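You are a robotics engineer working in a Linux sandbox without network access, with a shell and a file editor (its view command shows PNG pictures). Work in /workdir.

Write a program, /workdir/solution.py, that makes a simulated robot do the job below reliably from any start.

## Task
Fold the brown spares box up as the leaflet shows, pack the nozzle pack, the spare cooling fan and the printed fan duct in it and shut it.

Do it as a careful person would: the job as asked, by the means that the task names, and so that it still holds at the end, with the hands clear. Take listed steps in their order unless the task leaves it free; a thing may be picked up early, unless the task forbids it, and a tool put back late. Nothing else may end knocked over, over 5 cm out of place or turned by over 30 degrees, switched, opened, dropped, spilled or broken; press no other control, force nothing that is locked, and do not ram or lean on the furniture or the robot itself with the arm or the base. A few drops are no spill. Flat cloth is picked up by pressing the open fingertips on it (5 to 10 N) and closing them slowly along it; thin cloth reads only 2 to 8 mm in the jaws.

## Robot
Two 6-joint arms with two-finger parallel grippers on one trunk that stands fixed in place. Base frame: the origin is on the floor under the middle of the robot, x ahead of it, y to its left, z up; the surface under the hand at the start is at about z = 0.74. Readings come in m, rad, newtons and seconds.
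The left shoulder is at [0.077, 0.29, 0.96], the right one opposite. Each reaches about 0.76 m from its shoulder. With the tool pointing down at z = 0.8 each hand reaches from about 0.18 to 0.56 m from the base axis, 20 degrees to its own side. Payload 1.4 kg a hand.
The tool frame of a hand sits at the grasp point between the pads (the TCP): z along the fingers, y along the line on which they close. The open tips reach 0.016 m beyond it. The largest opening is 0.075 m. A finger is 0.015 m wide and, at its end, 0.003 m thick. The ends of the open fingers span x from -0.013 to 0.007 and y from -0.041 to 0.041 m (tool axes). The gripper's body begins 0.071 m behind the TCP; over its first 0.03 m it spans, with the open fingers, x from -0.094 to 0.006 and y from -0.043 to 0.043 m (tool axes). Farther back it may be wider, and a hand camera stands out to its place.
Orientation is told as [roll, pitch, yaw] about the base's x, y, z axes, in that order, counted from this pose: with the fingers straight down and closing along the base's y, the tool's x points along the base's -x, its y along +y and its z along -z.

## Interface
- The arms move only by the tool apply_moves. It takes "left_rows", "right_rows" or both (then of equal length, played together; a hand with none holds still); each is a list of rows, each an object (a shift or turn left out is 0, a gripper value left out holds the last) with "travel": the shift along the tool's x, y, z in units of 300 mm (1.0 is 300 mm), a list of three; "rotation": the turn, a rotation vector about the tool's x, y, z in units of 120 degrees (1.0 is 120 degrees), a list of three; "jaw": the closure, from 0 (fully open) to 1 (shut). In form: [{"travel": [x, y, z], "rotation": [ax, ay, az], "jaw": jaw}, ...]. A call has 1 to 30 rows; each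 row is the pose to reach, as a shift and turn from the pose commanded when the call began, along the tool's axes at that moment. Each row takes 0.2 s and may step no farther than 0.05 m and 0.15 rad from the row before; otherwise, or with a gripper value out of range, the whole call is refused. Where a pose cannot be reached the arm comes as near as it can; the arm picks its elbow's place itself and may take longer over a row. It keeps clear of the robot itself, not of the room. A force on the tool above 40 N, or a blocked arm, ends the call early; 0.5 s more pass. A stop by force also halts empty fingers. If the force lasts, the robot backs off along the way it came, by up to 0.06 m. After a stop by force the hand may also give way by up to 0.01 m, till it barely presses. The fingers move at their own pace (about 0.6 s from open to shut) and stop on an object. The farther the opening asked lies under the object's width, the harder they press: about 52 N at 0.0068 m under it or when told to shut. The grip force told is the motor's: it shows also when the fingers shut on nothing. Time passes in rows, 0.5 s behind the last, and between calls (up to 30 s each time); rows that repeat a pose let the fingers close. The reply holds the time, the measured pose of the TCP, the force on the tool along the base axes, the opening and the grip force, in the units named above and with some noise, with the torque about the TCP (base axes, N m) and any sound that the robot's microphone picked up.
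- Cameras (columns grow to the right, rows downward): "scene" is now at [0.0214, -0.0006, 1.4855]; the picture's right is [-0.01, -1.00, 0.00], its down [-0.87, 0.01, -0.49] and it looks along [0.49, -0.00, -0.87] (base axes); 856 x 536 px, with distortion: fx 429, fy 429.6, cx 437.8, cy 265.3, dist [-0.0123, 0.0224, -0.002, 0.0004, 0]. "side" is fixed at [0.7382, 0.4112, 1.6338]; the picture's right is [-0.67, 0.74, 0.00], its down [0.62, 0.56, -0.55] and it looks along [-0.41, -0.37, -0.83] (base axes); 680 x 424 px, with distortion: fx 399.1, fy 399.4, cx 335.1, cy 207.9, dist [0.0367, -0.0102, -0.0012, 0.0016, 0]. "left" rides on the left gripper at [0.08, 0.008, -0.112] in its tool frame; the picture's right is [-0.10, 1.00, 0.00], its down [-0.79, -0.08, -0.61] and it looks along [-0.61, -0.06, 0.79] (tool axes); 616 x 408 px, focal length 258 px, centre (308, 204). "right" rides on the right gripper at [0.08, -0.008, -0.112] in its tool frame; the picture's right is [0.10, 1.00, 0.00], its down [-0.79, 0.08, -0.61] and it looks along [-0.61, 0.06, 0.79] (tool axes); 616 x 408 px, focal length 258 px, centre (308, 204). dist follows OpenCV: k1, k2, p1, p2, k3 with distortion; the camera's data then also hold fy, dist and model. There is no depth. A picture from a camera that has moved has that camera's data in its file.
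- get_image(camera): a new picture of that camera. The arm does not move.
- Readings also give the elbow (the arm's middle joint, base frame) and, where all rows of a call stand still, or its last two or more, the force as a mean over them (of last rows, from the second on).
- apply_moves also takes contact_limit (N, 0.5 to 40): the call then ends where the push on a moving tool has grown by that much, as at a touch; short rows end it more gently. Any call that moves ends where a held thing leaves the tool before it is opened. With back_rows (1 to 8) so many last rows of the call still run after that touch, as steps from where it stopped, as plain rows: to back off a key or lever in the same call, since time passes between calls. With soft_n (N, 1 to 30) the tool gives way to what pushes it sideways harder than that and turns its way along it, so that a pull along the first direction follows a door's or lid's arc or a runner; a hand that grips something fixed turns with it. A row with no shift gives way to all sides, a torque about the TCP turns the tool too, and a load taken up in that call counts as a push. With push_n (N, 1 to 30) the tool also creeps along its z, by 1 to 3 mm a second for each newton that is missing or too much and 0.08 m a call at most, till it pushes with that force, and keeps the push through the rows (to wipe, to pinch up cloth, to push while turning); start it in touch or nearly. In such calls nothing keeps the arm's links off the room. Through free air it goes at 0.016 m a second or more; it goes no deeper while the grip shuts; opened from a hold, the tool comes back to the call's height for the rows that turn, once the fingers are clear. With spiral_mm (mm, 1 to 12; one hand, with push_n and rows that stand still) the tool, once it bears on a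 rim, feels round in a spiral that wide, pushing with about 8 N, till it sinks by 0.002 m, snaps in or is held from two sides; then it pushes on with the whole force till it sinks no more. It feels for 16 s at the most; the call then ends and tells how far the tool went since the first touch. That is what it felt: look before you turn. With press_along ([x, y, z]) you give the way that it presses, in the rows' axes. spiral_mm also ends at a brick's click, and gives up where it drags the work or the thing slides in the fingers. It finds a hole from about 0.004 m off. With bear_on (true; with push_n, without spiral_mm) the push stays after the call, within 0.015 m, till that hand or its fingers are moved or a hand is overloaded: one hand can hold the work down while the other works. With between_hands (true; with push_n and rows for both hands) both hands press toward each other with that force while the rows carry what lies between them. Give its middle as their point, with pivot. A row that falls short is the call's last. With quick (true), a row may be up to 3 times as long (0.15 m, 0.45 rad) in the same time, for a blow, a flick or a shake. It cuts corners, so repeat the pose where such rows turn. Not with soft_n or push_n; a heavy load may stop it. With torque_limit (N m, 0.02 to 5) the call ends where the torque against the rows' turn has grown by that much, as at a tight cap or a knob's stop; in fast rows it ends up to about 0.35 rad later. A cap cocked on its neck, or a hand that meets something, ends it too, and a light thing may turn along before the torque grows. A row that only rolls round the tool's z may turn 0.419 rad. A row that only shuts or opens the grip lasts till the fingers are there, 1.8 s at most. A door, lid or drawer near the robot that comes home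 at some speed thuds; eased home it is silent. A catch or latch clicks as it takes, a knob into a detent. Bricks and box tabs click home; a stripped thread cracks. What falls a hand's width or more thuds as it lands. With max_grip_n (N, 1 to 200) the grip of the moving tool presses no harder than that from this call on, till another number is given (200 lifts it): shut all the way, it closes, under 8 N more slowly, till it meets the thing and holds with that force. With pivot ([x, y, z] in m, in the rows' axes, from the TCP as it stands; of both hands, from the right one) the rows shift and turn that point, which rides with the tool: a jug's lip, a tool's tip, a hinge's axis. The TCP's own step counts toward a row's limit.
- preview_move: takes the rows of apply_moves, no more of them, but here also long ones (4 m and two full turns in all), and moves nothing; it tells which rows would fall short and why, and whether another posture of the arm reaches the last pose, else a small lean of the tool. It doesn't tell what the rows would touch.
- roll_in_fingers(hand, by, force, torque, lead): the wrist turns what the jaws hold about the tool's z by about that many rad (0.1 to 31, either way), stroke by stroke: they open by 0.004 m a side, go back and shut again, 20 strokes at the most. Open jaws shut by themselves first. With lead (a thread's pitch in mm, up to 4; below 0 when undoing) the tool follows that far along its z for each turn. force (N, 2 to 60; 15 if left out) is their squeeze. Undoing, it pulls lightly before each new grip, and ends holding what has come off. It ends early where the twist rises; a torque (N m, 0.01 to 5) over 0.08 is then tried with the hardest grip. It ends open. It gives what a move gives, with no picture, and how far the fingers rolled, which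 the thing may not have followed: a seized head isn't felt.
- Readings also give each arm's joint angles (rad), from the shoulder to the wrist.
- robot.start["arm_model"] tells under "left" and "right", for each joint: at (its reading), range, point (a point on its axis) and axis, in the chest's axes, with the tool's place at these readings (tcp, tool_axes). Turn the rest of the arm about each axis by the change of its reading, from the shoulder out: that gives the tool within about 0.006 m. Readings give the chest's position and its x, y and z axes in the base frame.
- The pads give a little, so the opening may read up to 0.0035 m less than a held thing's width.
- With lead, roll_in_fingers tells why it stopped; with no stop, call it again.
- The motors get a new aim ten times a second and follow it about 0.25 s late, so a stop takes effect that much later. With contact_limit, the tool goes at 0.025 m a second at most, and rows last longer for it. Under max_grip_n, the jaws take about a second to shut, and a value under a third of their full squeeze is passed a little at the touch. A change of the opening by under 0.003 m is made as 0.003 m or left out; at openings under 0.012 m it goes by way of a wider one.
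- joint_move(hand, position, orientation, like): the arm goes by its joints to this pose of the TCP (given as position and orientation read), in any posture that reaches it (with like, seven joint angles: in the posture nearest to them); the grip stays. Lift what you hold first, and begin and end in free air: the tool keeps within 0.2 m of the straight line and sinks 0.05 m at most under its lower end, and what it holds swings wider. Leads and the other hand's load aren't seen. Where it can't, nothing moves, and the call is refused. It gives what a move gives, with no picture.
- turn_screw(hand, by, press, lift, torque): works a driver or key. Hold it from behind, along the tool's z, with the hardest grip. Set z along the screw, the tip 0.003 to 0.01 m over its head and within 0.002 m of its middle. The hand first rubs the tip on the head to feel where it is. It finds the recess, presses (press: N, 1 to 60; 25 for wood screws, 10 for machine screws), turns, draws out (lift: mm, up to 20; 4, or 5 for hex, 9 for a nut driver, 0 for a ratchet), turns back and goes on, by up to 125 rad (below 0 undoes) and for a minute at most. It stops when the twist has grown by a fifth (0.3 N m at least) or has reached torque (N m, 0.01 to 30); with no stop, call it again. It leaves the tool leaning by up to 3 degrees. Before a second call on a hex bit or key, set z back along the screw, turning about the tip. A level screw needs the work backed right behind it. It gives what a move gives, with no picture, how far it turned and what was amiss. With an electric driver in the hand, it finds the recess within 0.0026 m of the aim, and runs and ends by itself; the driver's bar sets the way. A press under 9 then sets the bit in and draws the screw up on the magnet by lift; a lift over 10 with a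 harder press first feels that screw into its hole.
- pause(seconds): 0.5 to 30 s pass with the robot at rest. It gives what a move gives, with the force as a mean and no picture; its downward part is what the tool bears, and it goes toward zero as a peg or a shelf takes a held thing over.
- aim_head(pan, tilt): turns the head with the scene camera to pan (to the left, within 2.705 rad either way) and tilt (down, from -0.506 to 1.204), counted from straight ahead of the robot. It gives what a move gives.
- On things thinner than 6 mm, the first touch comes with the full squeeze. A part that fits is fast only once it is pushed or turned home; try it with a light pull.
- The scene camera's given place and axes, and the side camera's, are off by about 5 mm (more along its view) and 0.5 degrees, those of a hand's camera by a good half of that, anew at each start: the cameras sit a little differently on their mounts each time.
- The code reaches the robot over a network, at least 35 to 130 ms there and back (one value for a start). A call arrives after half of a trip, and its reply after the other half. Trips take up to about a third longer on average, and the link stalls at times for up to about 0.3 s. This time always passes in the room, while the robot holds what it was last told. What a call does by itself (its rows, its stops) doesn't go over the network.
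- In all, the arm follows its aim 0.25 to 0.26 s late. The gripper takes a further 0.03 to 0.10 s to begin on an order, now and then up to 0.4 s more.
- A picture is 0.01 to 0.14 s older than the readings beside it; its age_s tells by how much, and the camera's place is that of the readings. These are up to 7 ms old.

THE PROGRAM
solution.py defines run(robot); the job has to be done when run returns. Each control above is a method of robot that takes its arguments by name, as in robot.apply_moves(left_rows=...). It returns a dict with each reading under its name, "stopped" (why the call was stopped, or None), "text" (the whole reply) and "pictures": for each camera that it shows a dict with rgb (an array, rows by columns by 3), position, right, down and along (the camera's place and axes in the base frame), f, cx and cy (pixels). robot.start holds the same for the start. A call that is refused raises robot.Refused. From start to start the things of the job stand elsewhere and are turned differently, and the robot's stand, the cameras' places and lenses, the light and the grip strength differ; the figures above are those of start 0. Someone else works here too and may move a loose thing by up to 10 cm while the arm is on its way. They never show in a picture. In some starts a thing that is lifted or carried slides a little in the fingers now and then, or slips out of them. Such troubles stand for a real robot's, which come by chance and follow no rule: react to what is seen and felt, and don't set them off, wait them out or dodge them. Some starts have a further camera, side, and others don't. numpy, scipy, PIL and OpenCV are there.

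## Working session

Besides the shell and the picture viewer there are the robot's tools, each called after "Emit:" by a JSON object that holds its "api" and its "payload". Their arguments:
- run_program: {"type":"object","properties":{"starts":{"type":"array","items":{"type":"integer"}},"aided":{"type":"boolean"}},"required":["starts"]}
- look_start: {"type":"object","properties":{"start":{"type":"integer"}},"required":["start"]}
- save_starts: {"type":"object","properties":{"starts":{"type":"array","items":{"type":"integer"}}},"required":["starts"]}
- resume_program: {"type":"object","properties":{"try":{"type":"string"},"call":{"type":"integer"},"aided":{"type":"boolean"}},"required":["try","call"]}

Start 0 reads:
t: 0.0
left_position: [0.3048, 0.1344, 0.996]
left_orientation: [-0.009, 0.002, -0.004]
left_contact_force: [0.2, 0.5, 0.3]
left_ft_torque: [-0.01, -0.01, -0.03]
left_finger_gap: 0.075
left_grip_force: 0.0
left_joint angles: [0.517, 0.232, 0.0, 1.503, 1.403, 1.564, 0.515]
left_elbow: [0.1301, 0.2599, 1.2169]
right_position: [0.3745, -0.2072, 0.951]
right_orientation: [0.003, 0.004, 0.0]
right_contact_force: [0.3, 0.0, -0.5]
right_ft_torque: [0.03, 0.0, 0.02]
right_finger_gap: 0.075
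right_grip_force: 0.0
right_joint angles: [0.251, 0.386, 0.0, 1.478, 1.279, 1.566, 0.251]
right_elbow: [0.176, -0.27, 1.205]
chest position: [0.0, -0.0001, 0.9601]
chest axes: [[1.0, 0.0, 0.0], [0.0, 1.0, 0.0], [0.0, 0.0, 1.0]]
head pan, tilt: [-0.01, 1.061]
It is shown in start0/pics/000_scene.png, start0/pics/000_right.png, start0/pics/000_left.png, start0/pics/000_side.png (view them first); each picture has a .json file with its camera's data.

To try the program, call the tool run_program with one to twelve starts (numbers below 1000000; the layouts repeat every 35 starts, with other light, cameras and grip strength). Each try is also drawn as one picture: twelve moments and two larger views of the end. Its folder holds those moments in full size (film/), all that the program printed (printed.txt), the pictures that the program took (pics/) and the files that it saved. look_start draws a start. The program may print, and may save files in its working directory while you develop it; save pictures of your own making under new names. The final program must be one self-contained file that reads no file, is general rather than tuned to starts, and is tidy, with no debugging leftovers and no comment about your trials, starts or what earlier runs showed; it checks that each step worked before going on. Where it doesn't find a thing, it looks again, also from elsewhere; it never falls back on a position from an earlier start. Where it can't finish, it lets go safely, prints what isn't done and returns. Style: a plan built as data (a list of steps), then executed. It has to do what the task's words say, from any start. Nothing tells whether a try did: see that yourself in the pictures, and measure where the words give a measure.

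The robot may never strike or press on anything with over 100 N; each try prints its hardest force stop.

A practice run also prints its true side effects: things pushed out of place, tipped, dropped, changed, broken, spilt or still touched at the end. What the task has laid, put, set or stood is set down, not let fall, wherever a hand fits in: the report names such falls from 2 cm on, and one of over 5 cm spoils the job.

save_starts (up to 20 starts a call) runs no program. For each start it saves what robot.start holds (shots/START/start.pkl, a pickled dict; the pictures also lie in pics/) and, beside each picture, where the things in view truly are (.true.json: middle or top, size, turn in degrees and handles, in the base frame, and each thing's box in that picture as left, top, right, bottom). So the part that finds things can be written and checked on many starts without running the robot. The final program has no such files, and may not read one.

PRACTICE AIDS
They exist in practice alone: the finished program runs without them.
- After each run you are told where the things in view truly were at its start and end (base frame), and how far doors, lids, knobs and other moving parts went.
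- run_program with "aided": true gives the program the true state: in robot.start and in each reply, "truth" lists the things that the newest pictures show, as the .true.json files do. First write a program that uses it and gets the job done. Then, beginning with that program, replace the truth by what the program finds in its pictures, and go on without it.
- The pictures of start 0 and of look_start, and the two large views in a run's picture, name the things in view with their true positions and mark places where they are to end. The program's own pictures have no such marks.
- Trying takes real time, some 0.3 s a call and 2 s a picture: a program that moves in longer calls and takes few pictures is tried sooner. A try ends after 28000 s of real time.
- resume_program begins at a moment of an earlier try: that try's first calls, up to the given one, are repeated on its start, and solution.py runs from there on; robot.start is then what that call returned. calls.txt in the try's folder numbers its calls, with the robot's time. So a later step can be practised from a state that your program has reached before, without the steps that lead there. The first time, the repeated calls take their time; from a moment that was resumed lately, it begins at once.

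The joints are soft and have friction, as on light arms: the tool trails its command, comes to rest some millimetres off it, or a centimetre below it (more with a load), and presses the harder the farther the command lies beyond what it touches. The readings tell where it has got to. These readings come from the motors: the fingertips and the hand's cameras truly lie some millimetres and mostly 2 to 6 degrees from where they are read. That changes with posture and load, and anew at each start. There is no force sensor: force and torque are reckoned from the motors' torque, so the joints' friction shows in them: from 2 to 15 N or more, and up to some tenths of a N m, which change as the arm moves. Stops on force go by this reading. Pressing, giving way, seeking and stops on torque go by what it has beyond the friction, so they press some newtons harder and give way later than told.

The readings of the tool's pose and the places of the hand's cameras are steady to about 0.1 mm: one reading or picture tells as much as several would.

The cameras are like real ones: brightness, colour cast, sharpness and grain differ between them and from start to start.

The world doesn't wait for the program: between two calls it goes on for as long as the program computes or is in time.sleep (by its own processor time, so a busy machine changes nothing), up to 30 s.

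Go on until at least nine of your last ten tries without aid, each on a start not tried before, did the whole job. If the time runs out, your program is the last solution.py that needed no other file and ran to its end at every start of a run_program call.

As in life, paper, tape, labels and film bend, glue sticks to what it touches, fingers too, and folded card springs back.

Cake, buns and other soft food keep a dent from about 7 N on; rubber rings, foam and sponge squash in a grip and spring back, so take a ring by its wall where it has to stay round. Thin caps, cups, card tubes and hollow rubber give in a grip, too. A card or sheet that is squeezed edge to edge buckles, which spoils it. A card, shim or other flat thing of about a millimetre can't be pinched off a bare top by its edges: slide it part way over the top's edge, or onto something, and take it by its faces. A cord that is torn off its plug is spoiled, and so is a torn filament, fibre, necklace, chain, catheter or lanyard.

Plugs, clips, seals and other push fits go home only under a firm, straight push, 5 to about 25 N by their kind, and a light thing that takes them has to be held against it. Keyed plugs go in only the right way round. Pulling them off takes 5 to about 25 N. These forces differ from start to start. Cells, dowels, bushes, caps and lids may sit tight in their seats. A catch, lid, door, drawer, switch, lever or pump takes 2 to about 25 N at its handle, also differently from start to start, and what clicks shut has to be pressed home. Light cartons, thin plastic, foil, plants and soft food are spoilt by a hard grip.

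```bash
cd /workdir; ls -laR . | head -60; nproc; free -g; python3 -V; python3 -c "import cv2, numpy, scipy; print(cv2.__version__, numpy.__version__, scipy.__version__)"
```

```text
.:
total 16
drwxr-xr-x  4 agent agent 4096 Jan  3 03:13 .
drwxr-xr-x 22 root  root  4096 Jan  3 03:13 ..
drwxr-xr-x  2 agent agent 4096 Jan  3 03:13 pics
drwxr-xr-x  3 agent agent 4096 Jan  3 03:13 start0

./pics:
total 8
drwxr-xr-x 2 agent agent 4096 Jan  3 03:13 .
drwxr-xr-x 4 agent agent 4096 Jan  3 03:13 ..

./start0:
total 12
drwxr-xr-x 3 agent agent 4096 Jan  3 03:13 .
drwxr-xr-x 4 agent agent 4096 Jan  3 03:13 ..
drwxr-xr-x 2 agent agent 4096 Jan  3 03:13 pics

./start0/pics:
total 1884
drwxr-xr-x 2 agent agent   4096 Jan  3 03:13 .
drwxr-xr-x 3 agent agent   4096 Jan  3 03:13 ..
-rw-r--r-- 1 agent agent    198 Jan  1  1970 000_left.json
-rw-r--r-- 1 agent agent 345946 Jan  1  1970 000_left.png
-rw-r--r-- 1 agent agent    199 Jan  1  1970 000_right.json
-rw-r--r-- 1 agent agent 376207 Jan  1  1970 000_right.png
-rw-r--r-- 1 agent agent    275 Jan  1  1970 000_scene.json
-rw-r--r-- 1 agent agent 695988 Jan  1  1970 000_scene.png
-rw-r--r-- 1 agent agent    275 Jan  1  1970 000_side.json
-rw-r--r-- 1 agent agent 479771 Jan  1  1970 000_side.png
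2
               total        used        free      shared  buff/cache   available
Mem:               3           0           3           0           0           3
Swap:              0           0           0
Python 3.13.15
4.12.0 2.3.5 1.16.1
```

View /workdir/start0/pics/000_scene.png

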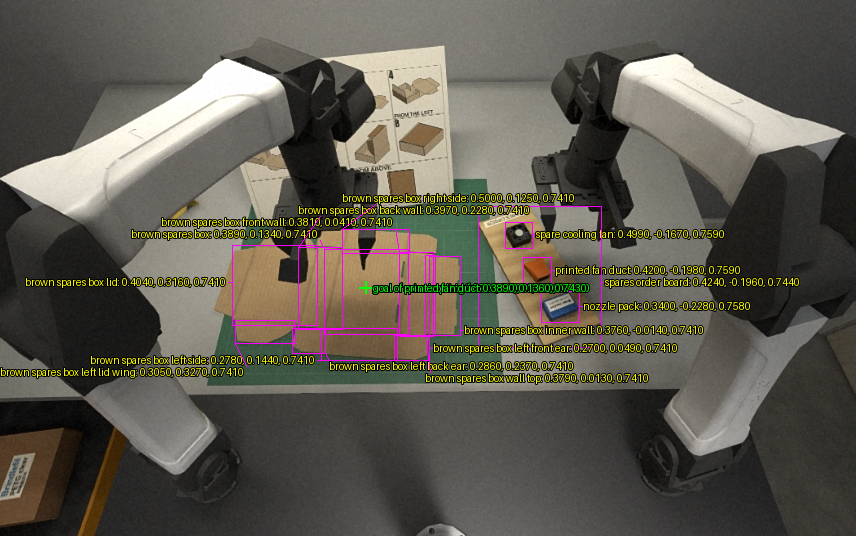

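View /workdir/start0/pics/000_right.png

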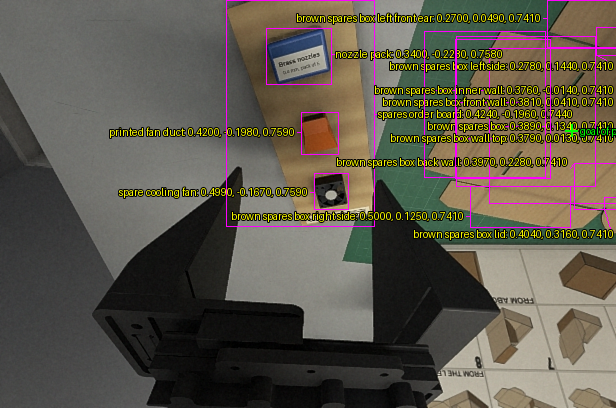

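View /workdir/start0/pics/000_left.png

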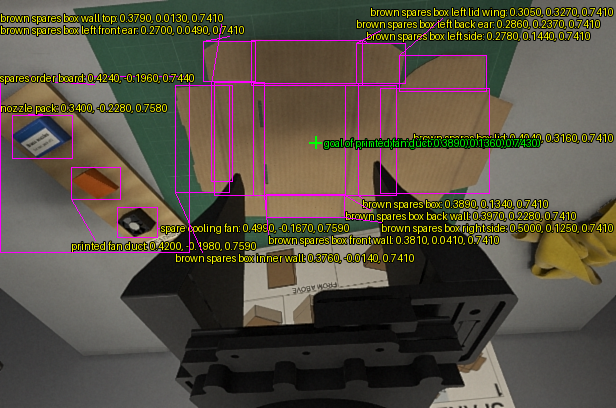

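View /workdir/start0/pics/000_side.png

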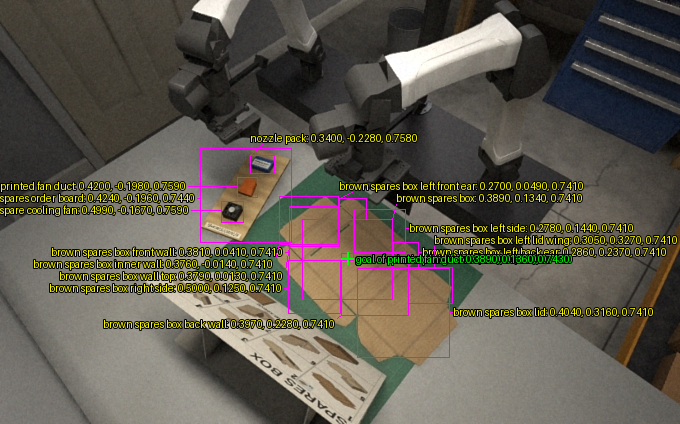

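Emit:
{"api": "save_starts", "payload": {"starts": [0,1,2,3,4,5,6,7,8,9,10,11,12,13,14,15,16,17,18,19]}}

```text
shots/0: start.pkl, pics/000_scene.true.json, pics/000_right.true.json, pics/000_left.true.json, pics/000_side.true.json
shots/1: start.pkl, pics/000_scene.true.json, pics/000_right.true.json, pics/000_left.true.json, pics/000_side.true.json
shots/2: start.pkl, pics/000_scene.true.json, pics/000_right.true.json, pics/000_left.true.json, pics/000_side.true.json
shots/3: start.pkl, pics/000_scene.true.json, pics/000_right.true.json, pics/000_left.true.json, pics/000_side.true.json
shots/4: start.pkl, pics/000_scene.true.json, pics/000_right.true.json, pics/000_left.true.json, pics/000_side.true.json
shots/5: start.pkl, pics/000_scene.true.json, pics/000_right.true.json, pics/000_left.true.json, pics/000_side.true.json
shots/6: start.pkl, pics/000_scene.true.json, pics/000_right.true.json, pics/000_left.true.json, pics/000_side.true.json
shots/7: start.pkl, pics/000_scene.true.json, pics/000_right.true.json, pics/000_left.true.json, pics/000_side.true.json
shots/8: start.pkl, pics/000_scene.true.json, pics/000_right.true.json, pics/000_left.true.json, pics/000_side.true.json
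shots/9: start.pkl, pics/000_scene.true.json, pics/000_right.true.json, pics/000_left.true.json, pics/000_side.true.json
shots/10: start.pkl, pics/000_scene.true.json, pics/000_right.true.json, pics/000_left.true.json, pics/000_side.true.json
shots/11: start.pkl, pics/000_scene.true.json, pics/000_right.true.json, pics/000_left.true.json, pics/000_side.true.json
shots/12: start.pkl, pics/000_scene.true.json, pics/000_right.true.json, pics/000_left.true.json, pics/000_side.true.json
shots/13: start.pkl, pics/000_scene.true.json, pics/000_right.true.json, pics/000_left.true.json, pics/000_side.true.json
shots/14: start.pkl, pics/000_scene.true.json, pics/000_right.true.json, pics/000_left.true.json, pics/000_side.true.json
shots/15: start.pkl, pics/000_scene.true.json, pics/000_right.true.json, pics/000_left.true.json, pics/000_side.true.json
shots/16: start.pkl, pics/000_scene.true.json, pics/000_right.true.json, pics/000_left.true.json, pics/000_side.true.json
shots/17: start.pkl, pics/000_scene.true.json, pics/000_right.true.json, pics/000_left.true.json, pics/000_side.true.json
shots/18: start.pkl, pics/000_scene.true.json, pics/000_right.true.json, pics/000_left.true.json, pics/000_side.true.json
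shots/19: start.pkl, pics/000_scene.true.json, pics/000_right.true.json, pics/000_left.true.json, pics/000_side.true.json
```

```bash
cd /workdir; cat start0/pics/*.json; ls -R shots | head -40
```

```text
{"position": [0.2258, 0.1435, 1.1078], "right": [0.0996, 0.995, -0.008], "down": [0.7878, -0.0739, 0.6114], "along": [0.6077, -0.0671, -0.7913], "f": 258.4, "cx": 308.0, "cy": 204.0, "age_s": 0.027}{"position": [0.2953, -0.2157, 1.0615], "right": [-0.0974, 0.9952, 0.0051], "down": [0.7896, 0.0742, 0.6091], "along": [0.6058, 0.0634, -0.7931], "f": 258.4, "cx": 308.0, "cy": 204.0, "age_s": 0.029}{"position": [0.0214, -0.0006, 1.4855], "right": [-0.0099, -1.0, 0.0], "down": [-0.8733, 0.0086, -0.4871], "along": [0.4871, -0.0048, -0.8733], "f": 429.0, "cx": 437.8, "cy": 265.3, "fy": 429.6, "dist": [-0.0123, 0.0224, -0.002, 0.0004, 0], "model": "radial", "age_s": 0.047}{"position": [0.7382, 0.4112, 1.6338], "right": [-0.6734, 0.7393, 0.0], "down": [0.6151, 0.5603, -0.5546], "along": [-0.41, -0.3735, -0.8321], "f": 399.1, "cx": 335.1, "cy": 207.9, "fy": 399.4, "dist": [0.0367, -0.0102, -0.0012, 0.0016, 0], "model": "radial", "age_s": 0.052}shots:
0
1
10
11
12
13
14
15
16
17
18
19
2
3
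4
5
6
7
8
9

shots/0:
pics
start.pkl

shots/0/pics:
000_left.json
000_left.png
000_left.true.json
000_right.json
000_right.png
000_right.true.json
000_scene.json
000_scene.png
000_scene.true.json
000_side.json
000_side.png
000_side.true.json
```

Emit:
{"api": "save_starts", "payload": {"starts": [20,21,22,23,24,25,26,27,28,29,30,31,32,33,34]}}

```text
shots/20: start.pkl, pics/000_scene.true.json, pics/000_right.true.json, pics/000_left.true.json, pics/000_side.true.json
shots/21: start.pkl, pics/000_scene.true.json, pics/000_right.true.json, pics/000_left.true.json, pics/000_side.true.json
shots/22: start.pkl, pics/000_scene.true.json, pics/000_right.true.json, pics/000_left.true.json, pics/000_side.true.json
shots/23: start.pkl, pics/000_scene.true.json, pics/000_right.true.json, pics/000_left.true.json, pics/000_side.true.json
shots/24: start.pkl, pics/000_scene.true.json, pics/000_right.true.json, pics/000_left.true.json, pics/000_side.true.json
shots/25: start.pkl, pics/000_scene.true.json, pics/000_right.true.json, pics/000_left.true.json, pics/000_side.true.json
shots/26: start.pkl, pics/000_scene.true.json, pics/000_right.true.json, pics/000_left.true.json, pics/000_side.true.json
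shots/27: start.pkl, pics/000_scene.true.json, pics/000_right.true.json, pics/000_left.true.json, pics/000_side.true.json
shots/28: start.pkl, pics/000_scene.true.json, pics/000_right.true.json, pics/000_left.true.json, pics/000_side.true.json
shots/29: start.pkl, pics/000_scene.true.json, pics/000_right.true.json, pics/000_left.true.json, pics/000_side.true.json
shots/30: start.pkl, pics/000_scene.true.json, pics/000_right.true.json, pics/000_left.true.json, pics/000_side.true.json
shots/31: start.pkl, pics/000_scene.true.json, pics/000_right.true.json, pics/000_left.true.json, pics/000_side.true.json
shots/32: start.pkl, pics/000_scene.true.json, pics/000_right.true.json, pics/000_left.true.json, pics/000_side.true.json
shots/33: start.pkl, pics/000_scene.true.json, pics/000_right.true.json, pics/000_left.true.json, pics/000_side.true.json
shots/34: start.pkl, pics/000_scene.true.json, pics/000_right.true.json, pics/000_left.true.json, pics/000_side.true.json
```

```bash
cd /workdir; cat shots/0/pics/000_scene.true.json; echo; python3 -c "
import pickle
d=pickle.load(open('shots/0/start.pkl','rb'))
for k,v in d.items():
    if k=='pictures':
        for c,p in v.items(): print(c,{a:(b if a!='rgb' else b.shape) for a,b in p.items()})
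    else: print(k,':',v)
"
```

```text
{"time_s": 0.0, "things": [{"name": "brown spares box", "centre": [0.389, 0.134, 0.741], "size": [0.173, 0.138, 0.003], "yaw": -5.0, "tilt": 0, "foot_top_z": [0.74, 0.743], "box": [324, 249, 408, 334]}, {"name": "nozzle pack", "centre": [0.34, -0.228, 0.758], "size": [0.058, 0.038, 0.018], "yaw": 111.0, "tilt": 0, "foot_top_z": [0.749, 0.767], "box": [541, 291, 579, 322]}, {"name": "brown spares box inside", "top": [0.389, 0.136, 0.743], "size": [0.146, 0.101], "yaw": -5.0}, {"name": "spare cooling fan", "centre": [0.499, -0.167, 0.759], "size": [0.04, 0.04, 0.02], "yaw": 111.0, "tilt": 0, "foot_top_z": [0.749, 0.769], "box": [505, 222, 532, 248]}, {"name": "printed fan duct", "centre": [0.42, -0.198, 0.759], "size": [0.042, 0.044, 0.02], "yaw": 111.0, "tilt": 0, "foot_top_z": [0.749, 0.769], "box": [523, 257, 551, 283]}, {"name": "spares order board", "centre": [0.424, -0.196, 0.744], "size": [0.12, 0.29, 0.009], "yaw": 111.0, "tilt": 0, "foot_top_z": [0.74, 0.749], "box": [478, 206, 601, 347]}, {"name": "brown spares box left side", "centre": [0.278, 0.144, 0.741], "moves": "turns", "axis": [0.08, 1.0, 0.0], "pivot": [0.303, 0.142, 0.741], "now": -0.0, "shut_open": [90.0, 0.0], "box": [321, 328, 397, 360]}, {"name": "brown spares box left front ear", "centre": [0.27, 0.049, 0.741], "handles": [[0.278, 0.026, 0.741]], "moves": "turns", "axis": [-1.0, 0.08, 0.0], "pivot": [0.272, 0.078, 0.741], "now": -0.0, "shut_open": [90.0, 0.0], "box": [394, 335, 429, 360]}, {"name": "brown spares box left back ear", "centre": [0.286, 0.237, 0.741], "handles": [[0.298, 0.257, 0.741]], "moves": "turns", "axis": [1.0, -0.08, 0.0], "pivot": [0.283, 0.209, 0.741], "now": 0.0, "shut_open": [90.0, 0.0], "box": [292, 328, 325, 353]}, {"name": "brown spares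 box front wall", "centre": [0.381, 0.041, 0.741], "moves": "turns", "axis": [-1.0, 0.08, 0.0], "pivot": [0.383, 0.065, 0.741], "now": -0.0, "shut_open": [90.0, 0.0], "box": [399, 252, 433, 336]}, {"name": "brown spares box back wall", "centre": [0.397, 0.228, 0.741], "moves": "turns", "axis": [1.0, -0.08, 0.0], "pivot": [0.395, 0.203, 0.741], "now": -0.0, "shut_open": [90.0, 0.0], "box": [298, 247, 342, 329]}, {"name": "brown spares box inner wall", "centre": [0.376, -0.014, 0.741], "handles": [[0.375, -0.03, 0.741]], "moves": "turns", "axis": [-1.0, 0.08, 0.0], "pivot": [0.378, 0.01, 0.741], "now": 0.0, "shut_open": [90.0, 0.0], "box": [429, 256, 460, 335]}, {"name": "brown spares box wall top", "centre": [0.379, 0.013, 0.741], "moves": "turns", "axis": [-1.0, 0.08, 0.0], "pivot": [0.379, 0.017, 0.741], "now": -0.0, "shut_open": [90.0, 0.0], "box": [425, 255, 435, 335]}, {"name": "brown spares box left lid wing", "centre": [0.305, 0.327, 0.741], "handles": [[0.291, 0.34, 0.741]], "moves": "turns", "axis": [0.08, 1.0, 0.0], "pivot": [0.323, 0.323, 0.741], "now": 0.0, "shut_open": [90.0, 0.0], "box": [235, 320, 295, 343]}, {"name": "brown spares box right side", "centre": [0.5, 0.125, 0.741], "moves": "turns", "axis": [-0.08, -1.0, 0.0], "pivot": [0.475, 0.127, 0.741], "now": -0.0, "shut_open": [90.0, 0.0], "box": [342, 229, 409, 253]}, {"name": "brown spares box lid", "centre": [0.404, 0.316, 0.741], "moves": "turns", "axis": [1.0, -0.08, 0.0], "pivot": [0.399, 0.252, 0.741], "now": -0.0, "shut_open": [90.0, 0.0], "box": [232, 245, 317, 325]}]}
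stopped : None
text : t: 0.0
left_position: [0.3048, 0.1344, 0.996]
left_orientation: [-0.009, 0.002, -0.004]
left_contact_force: [0.2, 0.5, 0.3]
left_ft_torque: [-0.01, -0.01, -0.03]
left_finger_gap: 0.075
left_grip_force: 0.0
left_joint angles: [0.517, 0.232, 0.0, 1.503, 1.403, 1.564, 0.515]
left_elbow: [0.1301, 0.2599, 1.2169]
right_position: [0.3745, -0.2072, 0.951]
right_orientation: [0.003, 0.004, 0.0]
right_contact_force: [0.3, 0.0, -0.5]
right_ft_torque: [0.03, 0.0, 0.02]
right_finger_gap: 0.075
right_grip_force: 0.0
right_joint angles: [0.251, 0.386, 0.0, 1.478, 1.279, 1.566, 0.251]
right_elbow: [0.176, -0.27, 1.205]
chest position: [0.0, -0.0001, 0.9601]
chest axes: [[1.0, 0.0, 0.0], [0.0, 1.0, 0.0], [0.0, 0.0, 1.0]]
head pan, tilt: [-0.01, 1.061]
t : 0.0
left_position : [0.3048, 0.1344, 0.996]
left_orientation : [-0.009, 0.002, -0.004]
left_contact_force : [0.2, 0.5, 0.3]
left_ft_torque : [-0.01, -0.01, -0.03]
left_finger_gap : 0.075
left_grip_force : 0.0
left_joint angles : [0.517, 0.232, 0.0, 1.503, 1.403, 1.564, 0.515]
left_elbow : [0.1301, 0.2599, 1.2169]
right_position : [0.3745, -0.2072, 0.951]
right_orientation : [0.003, 0.004, 0.0]
right_contact_force : [0.3, 0.0, -0.5]
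right_ft_torque : [0.03, 0.0, 0.02]
right_finger_gap : 0.075
right_grip_force : 0.0
right_joint angles : [0.251, 0.386, 0.0, 1.478, 1.279, 1.566, 0.251]
right_elbow : [0.176, -0.27, 1.205]
chest position : [0.0, -0.0001, 0.9601]
chest axes : [[1.0, 0.0, 0.0], [0.0, 1.0, 0.0], [0.0, 0.0, 1.0]]
head pan, tilt : [-0.01, 1.061]
scene {'position': array([ 2.1400e-02, -6.0000e-04,  1.4855e+00]), 'right': array([-0.0099, -1.    ,  0.    ]), 'down': array([-0.8733,  0.0086, -0.4871]), 'along': array([ 0.4871, -0.0048, -0.8733]), 'f': 429.0, 'cx': 437.8, 'cy': 265.3, 'fy': 429.6, 'dist': array([-0.0123,  0.0224, -0.002 ,  0.0004,  0.    ]), 'model': 'radial', 'age_s': 0.047, 'rgb': (536, 856, 3)}
right {'position': array([ 0.2953, -0.2157,  1.0615]), 'right': array([-0.0974,  0.9952,  0.0051]), 'down': array([0.7896, 0.0742, 0.6091]), 'along': array([ 0.6058,  0.0634, -0.7931]), 'f': 258.4, 'cx': 308.0, 'cy': 204.0, 'age_s': 0.029, 'rgb': (408, 616, 3)}
left {'position': array([0.2258, 0.1435, 1.1078]), 'right': array([ 0.0996,  0.995 , -0.008 ]), 'down': array([ 0.7878, -0.0739,  0.6114]), 'along': array([ 0.6077, -0.0671, -0.7913]), 'f': 258.4, 'cx': 308.0, 'cy': 204.0, 'age_s': 0.027, 'rgb': (408, 616, 3)}
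side {'position': array([0.7382, 0.4112, 1.6338]), 'right': array([-0.6734,  0.7393,  0.    ]), 'down': array([ 0.6151,  0.5603, -0.5546]), 'along': array([-0.41  , -0.3735, -0.8321]), 'f': 399.1, 'cx': 335.1, 'cy': 207.9, 'fy': 399.4, 'dist': array([ 0.0367, -0.0102, -0.0012,  0.0016,  0.    ]), 'model': 'radial', 'age_s': 0.052, 'rgb': (424, 680, 3)}
arm_model : {'left': {'at': [0.51679, 0.23178, 0.0, 1.50325, 1.40394, 1.56312, 0.51417], 'range': [[-2.58309, 3.01942], [-1.53589, 2.05949], [0.0, 0.0], [0.03491, 3.05433], [-1.53589, 1.53589], [0.03491, 3.10669], [-2.05949, 2.05949]], 'point': [[0.06, 0.3, -0.0409], [0.0774, 0.2901, 0.0], [0.0774, 0.2901, 0.0], [0.1301, 0.2601, 0.2569], [0.3488, 0.1359, 0.2761], [0.3833, 0.1163, 0.2022], [0.3489, 0.1355, 0.1668]], 'axis': [[0.0, 0.0, -1.0], [0.4941, 0.8694, 0.0], [0.0, 0.0, 0.0], [0.4941, 0.8694, 0.0], [0.4941, 0.8694, 0.0], [0.8694, -0.4941, 0.0026], [0.0015, 0.0079, 1.0]], 'slides': [False, False, False, False, False, False, False], 'tcp': [0.3047, 0.1346, 0.0358], 'tool_axes': [[-1.0, 0.0026, 0.0015], [0.0026, 1.0, -0.0079], [-0.0015, -0.0079, -1.0]]}, 'right': {'at': [0.2508, 0.38572, 0.0, 1.47917, 1.27985, 1.56573, 0.25133], 'range': [[-2.58309, 3.01942], [-1.53589, 2.05949], [0.0, 0.0], [0.03491, 3.05433], [-1.53589, 1.53589], [0.03491, 3.10669], [-2.05949, 2.05949]], 'point': [[0.06, -0.3, -0.0409], [0.0794, -0.295, 0.0], [0.0794, -0.295, 0.0], [0.1756, -0.2704, 0.2446], [0.4196, -0.2079, 0.231], [0.4576, -0.1981, 0.1569], [0.4192, -0.2078, 0.1217]], 'axis': [[0.0, 0.0, 1.0], [-0.2482, 0.9687, 0.0], [0.0, 0.0, 0.0], [-0.2482, 0.9687, 0.0], [-0.2482, 0.9687, 0.0], [-0.9687, -0.2482, 0.0031], [-0.0042, 0.0042, -1.0]], 'slides': [False, False, False, False, False, False, False], 'tcp': [0.3746, -0.2072, -0.0091], 'tool_axes':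 [[-1.0, 0.0005, 0.0042], [0.0005, 1.0, 0.0042], [-0.0042, 0.0042, -1.0]]}}
```

```bash
cd /workdir; python3 -c "
import pickle,json
for s in range(35):
    d=pickle.load(open(f'shots/{s}/start.pkl','rb'))
    th={}
    for c in ['scene','left','right','side']:
        try:
            for t in json.load(open(f'shots/{s}/pics/000_{c}.true.json'))['things']: th[t['name']]=t
        except Exception as e: pass
    b=th['brown spares box']
    print(s,list(d['pictures']), 'box',b['centre'],b['size'],b['yaw'],'lid',th.get('brown spares box lid',{}).get('centre'),'board',th['spares order board']['centre'],th['spares order board']['yaw'], [n for n in th if 'brown' not in n and n not in ('nozzle pack','spare cooling fan','printed fan duct','spares order board')])
    for n in ('nozzle pack','spare cooling fan','printed fan duct'):
        t=th.get(n)
        if t: print('     ',n,t['centre'],t['size'],t['yaw'])
"
```

```text
0 ['scene', 'right', 'left', 'side'] box [0.389, 0.134, 0.741] [0.173, 0.138, 0.003] -5.0 lid [0.404, 0.316, 0.741] board [0.424, -0.196, 0.744] 111.0 []
      nozzle pack [0.34, -0.228, 0.758] [0.058, 0.038, 0.018] 111.0
      spare cooling fan [0.499, -0.167, 0.759] [0.04, 0.04, 0.02] 111.0
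      printed fan duct [0.42, -0.198, 0.759] [0.042, 0.044, 0.02] 111.0
1 ['scene', 'right', 'left', 'side'] box [0.401, 0.177, 0.741] [0.173, 0.138, 0.003] 36.0 lid [0.294, 0.324, 0.741] board [0.544, -0.199, 0.744] 83.0 []
      nozzle pack [0.455, -0.187, 0.758] [0.058, 0.038, 0.018] 83.0
      spare cooling fan [0.624, -0.209, 0.759] [0.04, 0.04, 0.02] 83.0
      printed fan duct [0.539, -0.198, 0.759] [0.042, 0.044, 0.02] 83.0Traceback (most recent call last):
  File "<string>", line 11, in <module>
    print(s,list(d['pictures']), 'box',b['centre'],b['size'],b['yaw'],'lid',th.get('brown spares box lid',{}).get('centre'),'board',th['spares order board']['centre'],th['spares order board']['yaw'], [n for n in th if 'brown' not in n and n not in ('nozzle pack','spare cooling fan','printed fan duct','spares order board')])
                                                                                                                                    ~~^^^^^^^^^^^^^^^^^^^^^^
KeyError: 'spares order board'
```

```bash
cd /workdir; mkdir -p tmp; python3 -c "
import cv2,numpy as np
for k in range(3):
    ims=[]
    for s in range(k*12,k*12+12):
        if s<35: im=cv2.imread(f'shots/{s}/pics/000_scene.png')
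        else: im=np.zeros_like(ims[0])
        im=cv2.resize(im,(642,402)); cv2.putText(im,str(s),(10,30),0,1,(0,255,255),2); ims.append(im)
    cv2.imwrite(f'tmp/m{k}.png',np.vstack([np.hstack(ims[i*3:i*3+3]) for i in range(4)]))
"
```

```text
(no output)
```

```bash
cd /workdir; python3 -c "
import pickle,json
for s in range(35):
    d=pickle.load(open(f'shots/{s}/start.pkl','rb'))
    th={}
    for c in ['scene','left','right','side']:
        try:
            for t in json.load(open(f'shots/{s}/pics/000_{c}.true.json'))['things']: th[t['name']]=t
        except Exception as e: pass
    b=th.get('brown spares box',{})
    bo=th.get('spares order board',{})
    print(s,len(d['pictures']), 'box',b.get('centre'),b.get('size'),b.get('yaw'),'lid',th.get('brown spares box lid',{}).get('centre'),'board',bo.get('centre'),bo.get('yaw'), [n for n in th if 'brown' not in n and n not in ('nozzle pack','spare cooling fan','printed fan duct','spares order board')])
    print('      ',end='')
    for n in ('nozzle pack','spare cooling fan','printed fan duct'):
        t=th.get(n)
        if t: print(n[:6],t['centre'],t['size'],t['yaw'],end=' | ')
    print()
"
```

```text
0 4 box [0.389, 0.134, 0.741] [0.173, 0.138, 0.003] -5.0 lid [0.404, 0.316, 0.741] board [0.424, -0.196, 0.744] 111.0 []
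      nozzle [0.34, -0.228, 0.758] [0.058, 0.038, 0.018] 111.0 | spare  [0.499, -0.167, 0.759] [0.04, 0.04, 0.02] 111.0 | printe [0.42, -0.198, 0.759] [0.042, 0.044, 0.02] 111.0 | 
1 4 box [0.401, 0.177, 0.741] [0.173, 0.138, 0.003] 36.0 lid [0.294, 0.324, 0.741] board [0.544, -0.199, 0.744] 83.0 []
      nozzle [0.455, -0.187, 0.758] [0.058, 0.038, 0.018] 83.0 | spare  [0.624, -0.209, 0.759] [0.04, 0.04, 0.02] 83.0 | printe [0.539, -0.198, 0.759] [0.042, 0.044, 0.02] 83.0 | 
2 4 box [0.508, 0.158, 0.741] [0.173, 0.138, 0.003] 13.0 lid [0.468, 0.336, 0.741] board None None []
      nozzle [0.513, -0.148, 0.758] [0.058, 0.038, 0.018] 64.0 | spare  [0.665, -0.223, 0.759] [0.04, 0.04, 0.02] 64.0 | printe [0.589, -0.186, 0.759] [0.042, 0.044, 0.02] 64.0 | 
3 4 box [0.449, 0.172, 0.741] [0.173, 0.138, 0.003] 13.0 lid None board [0.487, -0.19, 0.744] 97.0 []
      nozzle [0.397, -0.201, 0.758] [0.058, 0.038, 0.018] 97.0 | spare  [0.566, -0.18, 0.759] [0.04, 0.04, 0.02] 97.0 | printe [0.482, -0.191, 0.759] [0.042, 0.044, 0.02] 97.0 | 
4 4 box [0.504, 0.226, 0.741] [0.173, 0.138, 0.003] 3.0 lid [0.494, 0.408, 0.741] board None None []
      nozzle [0.531, -0.103, 0.758] [0.058, 0.038, 0.018] -39.0 | spare  [0.424, -0.236, 0.759] [0.04, 0.04, 0.02] -39.0 | printe [0.478, -0.169, 0.759] [0.042, 0.044, 0.02] -39.0 | 
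5 4 box [0.444, 0.228, 0.741] [0.173, 0.138, 0.003] 25.0 lid [0.367, 0.394, 0.741] board None None []
      nozzle [0.614, -0.171, 0.758] [0.058, 0.038, 0.018] -78.0 | spare  [0.447, -0.205, 0.759] [0.04, 0.04, 0.02] -78.0 | printe [0.53, -0.188, 0.759] [0.042, 0.044, 0.02] -78.0 | 
6 4 box [0.509, 0.134, 0.741] [0.173, 0.138, 0.003] 7.0 lid [0.487, 0.315, 0.741] board None None []
      nozzle [0.643, -0.327, 0.758] [0.058, 0.038, 0.018] 151.0 | spare  [0.726, -0.178, 0.759] [0.04, 0.04, 0.02] 151.0 | printe [0.684, -0.253, 0.759] [0.042, 0.044, 0.02] 151.0 | 
7 4 box [0.405, 0.113, 0.741] [0.173, 0.138, 0.003] -5.0 lid None board None None []
      nozzle [0.621, -0.165, 0.758] [0.058, 0.038, 0.018] -86.0 | spare  [0.451, -0.176, 0.759] [0.04, 0.04, 0.02] -86.0 | printe [0.536, -0.171, 0.759] [0.042, 0.044, 0.02] -86.0 | 
8 4 box [0.391, 0.208, 0.741] [0.173, 0.138, 0.003] 19.0 lid [0.333, 0.381, 0.741] board None None []
      nozzle [0.55, -0.091, 0.758] [0.058, 0.038, 0.018] -50.0 | spare  [0.42, -0.2, 0.759] [0.04, 0.04, 0.02] -50.0 | printe [0.485, -0.146, 0.759] [0.042, 0.044, 0.02] -50.0 | 
9 4 box [0.515, 0.249, 0.741] [0.173, 0.138, 0.003] 9.0 lid [0.486, 0.429, 0.741] board [0.506, -0.08, 0.744] 121.0 []
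      nozzle [0.429, -0.127, 0.758] [0.058, 0.038, 0.018] 121.0 | spare  [0.575, -0.039, 0.759] [0.04, 0.04, 0.02] 121.0 | printe [0.502, -0.083, 0.759] [0.042, 0.044, 0.02] 121.0 | 
10 4 box [0.447, 0.241, 0.741] [0.173, 0.138, 0.003] 3.0 lid None board [0.379, -0.148, 0.744] 1.0 []
      nozzle [0.376, -0.058, 0.758] [0.058, 0.038, 0.018] 1.0 | spare  [0.381, -0.228, 0.759] [0.04, 0.04, 0.02] 1.0 | printe [0.378, -0.143, 0.759] [0.042, 0.044, 0.02] 1.0 | 
11 4 box [0.388, 0.117, 0.741] [0.173, 0.138, 0.003] 13.0 lid [0.346, 0.295, 0.741] board None None []
      nozzle [0.534, -0.338, 0.758] [0.058, 0.038, 0.018] -171.0 | spare  [0.508, -0.17, 0.759] [0.04, 0.04, 0.02] -171.0 | printe [0.521, -0.254, 0.759] [0.042, 0.044, 0.02] -171.0 | 
12 4 box [0.452, 0.287, 0.741] [0.173, 0.138, 0.003] 16.0 lid [0.402, 0.463, 0.741] board None None []
      nozzle [0.468, -0.05, 0.758] [0.058, 0.038, 0.018] 56.0 | spare  [0.609, -0.146, 0.759] [0.04, 0.04, 0.02] 56.0 | printe [0.539, -0.098, 0.759] [0.042, 0.044, 0.02] 56.0 | 
13 4 box [0.393, 0.241, 0.741] [0.173, 0.138, 0.003] -25.0 lid [0.47, 0.406, 0.741] board None None []
      nozzle [0.499, -0.198, 0.758] [0.058, 0.038, 0.018] 173.0 | spare  [0.521, -0.029, 0.759] [0.04, 0.04, 0.02] 173.0 | printe [0.51, -0.113, 0.759] [0.042, 0.044, 0.02] 173.0 | 
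14 4 box [0.494, 0.179, 0.741] [0.173, 0.138, 0.003] -2.0 lid [0.501, 0.361, 0.741] board None None []
      nozzle [0.726, -0.103, 0.758] [0.058, 0.038, 0.018] -86.0 | spare  [0.556, -0.114, 0.759] [0.04, 0.04, 0.02] -86.0 | printe [0.641, -0.109, 0.759] [0.042, 0.044, 0.02] -86.0 | 
15 4 box [0.494, 0.175, 0.741] [0.173, 0.138, 0.003] -11.0 lid [0.528, 0.354, 0.741] board None None []
      nozzle [0.537, -0.115, 0.758] [0.058, 0.038, 0.018] 73.0 | spare  [0.699, -0.166, 0.759] [0.04, 0.04, 0.02] 73.0 | printe [0.618, -0.141, 0.759] [0.042, 0.044, 0.02] 73.0 | 
16 4 box [0.437, 0.344, 0.741] [0.173, 0.138, 0.003] 22.0 lid [0.368, 0.512, 0.741] board None None []
      nozzle [0.508, -0.01, 0.758] [0.058, 0.038, 0.018] -35.0 | spare  [0.41, -0.149, 0.759] [0.04, 0.04, 0.02] -35.0 | printe [0.459, -0.079, 0.759] [0.042, 0.044, 0.02] -35.0 | 
17 4 box [0.494, 0.134, 0.741] [0.173, 0.138, 0.003] 25.0 lid [0.417, 0.299, 0.741] board [0.466, -0.249, 0.744] 25.0 []
      nozzle [0.429, -0.167, 0.758] [0.058, 0.038, 0.018] 25.0 | spare  [0.5, -0.321, 0.759] [0.04, 0.04, 0.02] 25.0 | printe [0.464, -0.244, 0.759] [0.042, 0.044, 0.02] 25.0 | 
18 4 box [0.442, 0.288, 0.741] [0.173, 0.138, 0.003] 171.0 lid [0.413, 0.108, 0.741] board [0.425, -0.099, 0.744] -94.0 []
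      nozzle [0.515, -0.105, 0.758] [0.058, 0.038, 0.018] -94.0 | spare  [0.346, -0.092, 0.759] [0.04, 0.04, 0.02] -94.0 | printe [0.43, -0.099, 0.759] [0.042, 0.044, 0.02] -94.0 | 
19 4 box [0.53, 0.062, 0.741] [0.173, 0.138, 0.003] 38.0 lid [0.417, 0.206, 0.741] board [0.518, -0.252, 0.744] -73.0 []
      nozzle [0.605, -0.226, 0.758] [0.058, 0.038, 0.018] -73.0 | spare  [0.442, -0.275, 0.759] [0.04, 0.04, 0.02] -73.0 | printe [0.523, -0.25, 0.759] [0.042, 0.044, 0.02] -73.0 | 
20 4 box [0.383, 0.153, 0.741] [0.173, 0.138, 0.003] 21.0 lid [0.319, 0.324, 0.741] board None None []
      nozzle [0.484, -0.141, 0.758] [0.058, 0.038, 0.018] 49.0 | spare  [0.612, -0.253, 0.759] [0.04, 0.04, 0.02] 49.0 | printe [0.548, -0.197, 0.759] [0.042, 0.044, 0.02] 49.0 | 
21 4 box [0.391, 0.098, 0.741] [0.173, 0.138, 0.003] -22.0 lid None board [0.553, -0.26, 0.744] 69.0 []
      nozzle [0.469, -0.228, 0.758] [0.058, 0.038, 0.018] 69.0 | spare  [0.628, -0.288, 0.759] [0.04, 0.04, 0.02] 69.0 | printe [0.549, -0.258, 0.759] [0.042, 0.044, 0.02] 69.0 | 
22 4 box [0.457, 0.184, 0.741] [0.173, 0.138, 0.003] 11.0 lid [0.424, 0.364, 0.741] board None None []
      nozzle [0.7, -0.148, 0.758] [0.058, 0.038, 0.018] -119.0 | spare  [0.551, -0.067, 0.759] [0.04, 0.04, 0.02] -119.0 | printe [0.625, -0.108, 0.759] [0.042, 0.044, 0.02] -119.0 | 
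23 4 box [0.432, 0.263, 0.741] [0.173, 0.138, 0.003] -28.0 lid None board [0.493, -0.097, 0.744] -45.0 []
      nozzle [0.557, -0.033, 0.758] [0.058, 0.038, 0.018] -45.0 | spare  [0.437, -0.153, 0.759] [0.04, 0.04, 0.02] -45.0 | printe [0.497, -0.093, 0.759] [0.042, 0.044, 0.02] -45.0 | 
24 4 box [0.508, 0.24, 0.741] [0.173, 0.138, 0.003] -16.0 lid None board [0.521, -0.157, 0.744] 14.0 []
      nozzle [0.499, -0.07, 0.758] [0.058, 0.038, 0.018] 14.0 | spare  [0.541, -0.235, 0.759] [0.04, 0.04, 0.02] 14.0 | printe [0.52, -0.152, 0.759] [0.042, 0.044, 0.02] 14.0 | 
25 4 box [0.459, 0.149, 0.741] [0.173, 0.138, 0.003] 28.0 lid [0.375, 0.31, 0.741] board None None []
      nozzle [0.705, -0.222, 0.758] [0.058, 0.038, 0.018] -93.0 | spare  [0.535, -0.211, 0.759] [0.04, 0.04, 0.02] -93.0 | printe [0.62, -0.217, 0.759] [0.042, 0.044, 0.02] -93.0 | 
26 4 box [0.466, 0.157, 0.741] [0.173, 0.138, 0.003] 19.0 lid [0.407, 0.33, 0.741] board [0.469, -0.2, 0.744] -63.0 []
      nozzle [0.549, -0.159, 0.758] [0.058, 0.038, 0.018] -63.0 | spare  [0.398, -0.236, 0.759] [0.04, 0.04, 0.02] -63.0 | printe [0.474, -0.198, 0.759] [0.042, 0.044, 0.02] -63.0 | 
27 4 box [0.46, 0.197, 0.741] [0.173, 0.138, 0.003] 7.0 lid [0.439, 0.378, 0.741] board None None []
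      nozzle [0.676, -0.128, 0.758] [0.058, 0.038, 0.018] -105.0 | spare  [0.511, -0.086, 0.759] [0.04, 0.04, 0.02] -105.0 | printe [0.593, -0.107, 0.759] [0.042, 0.044, 0.02] -105.0 | 
28 4 box [0.435, 0.151, 0.741] [0.173, 0.138, 0.003] 26.0 lid [0.355, 0.315, 0.741] board None None []
      nozzle [0.376, -0.196, 0.758] [0.058, 0.038, 0.018] 86.0 | spare  [0.546, -0.207, 0.759] [0.04, 0.04, 0.02] 86.0 | printe [0.461, -0.201, 0.759] [0.042, 0.044, 0.02] 86.0 | 
29 4 box [0.464, 0.156, 0.741] [0.173, 0.138, 0.003] -14.0 lid [0.509, 0.333, 0.741] board None None []
      nozzle [0.598, -0.188, 0.758] [0.058, 0.038, 0.018] -83.0 | spare  [0.43, -0.209, 0.759] [0.04, 0.04, 0.02] -83.0 | printe [0.514, -0.198, 0.759] [0.042, 0.044, 0.02] -83.0 | 
30 4 box [0.406, 0.064, 0.741] [0.173, 0.138, 0.003] -8.0 lid None board [0.473, -0.294, 0.744] -38.0 []
      nozzle [0.528, -0.223, 0.758] [0.058, 0.038, 0.018] -38.0 | spare  [0.424, -0.357, 0.759] [0.04, 0.04, 0.02] -38.0 | printe [0.476, -0.29, 0.759] [0.042, 0.044, 0.02] -38.0 | 
31 4 box [0.395, 0.177, 0.741] [0.173, 0.138, 0.003] 17.0 lid [0.342, 0.352, 0.741] board None None []
      nozzle [0.395, -0.153, 0.758] [0.058, 0.038, 0.018] 105.0 | spare  [0.559, -0.11, 0.759] [0.04, 0.04, 0.02] 105.0 | printe [0.477, -0.132, 0.759] [0.042, 0.044, 0.02] 105.0 | 
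32 4 box [0.419, 0.044, 0.741] [0.173, 0.138, 0.003] -4.0 lid [0.434, 0.226, 0.741] board [0.437, -0.3, 0.744] -169.0 []
      nozzle [0.453, -0.388, 0.758] [0.058, 0.038, 0.018] -169.0 | spare  [0.422, -0.221, 0.759] [0.04, 0.04, 0.02] -169.0 | printe [0.438, -0.305, 0.759] [0.042, 0.044, 0.02] -169.0 | 
33 4 box [0.479, 0.245, 0.741] [0.173, 0.138, 0.003] 24.0 lid [0.406, 0.412, 0.741] board None None []
      nozzle [0.578, -0.065, 0.758] [0.058, 0.038, 0.018] -28.0 | spare  [0.498, -0.215, 0.759] [0.04, 0.04, 0.02] -28.0 | printe [0.538, -0.14, 0.759] [0.042, 0.044, 0.02] -28.0 | 
34 4 box [0.385, 0.283, 0.741] [0.173, 0.138, 0.003] -163.0 lid [0.439, 0.108, 0.741] board None None []
      nozzle [0.536, -0.095, 0.758] [0.058, 0.038, 0.018] -86.0 | spare  [0.367, -0.106, 0.759] [0.04, 0.04, 0.02] -86.0 | printe [0.452, -0.101, 0.759] [0.042, 0.044, 0.02] -86.0 | 
```

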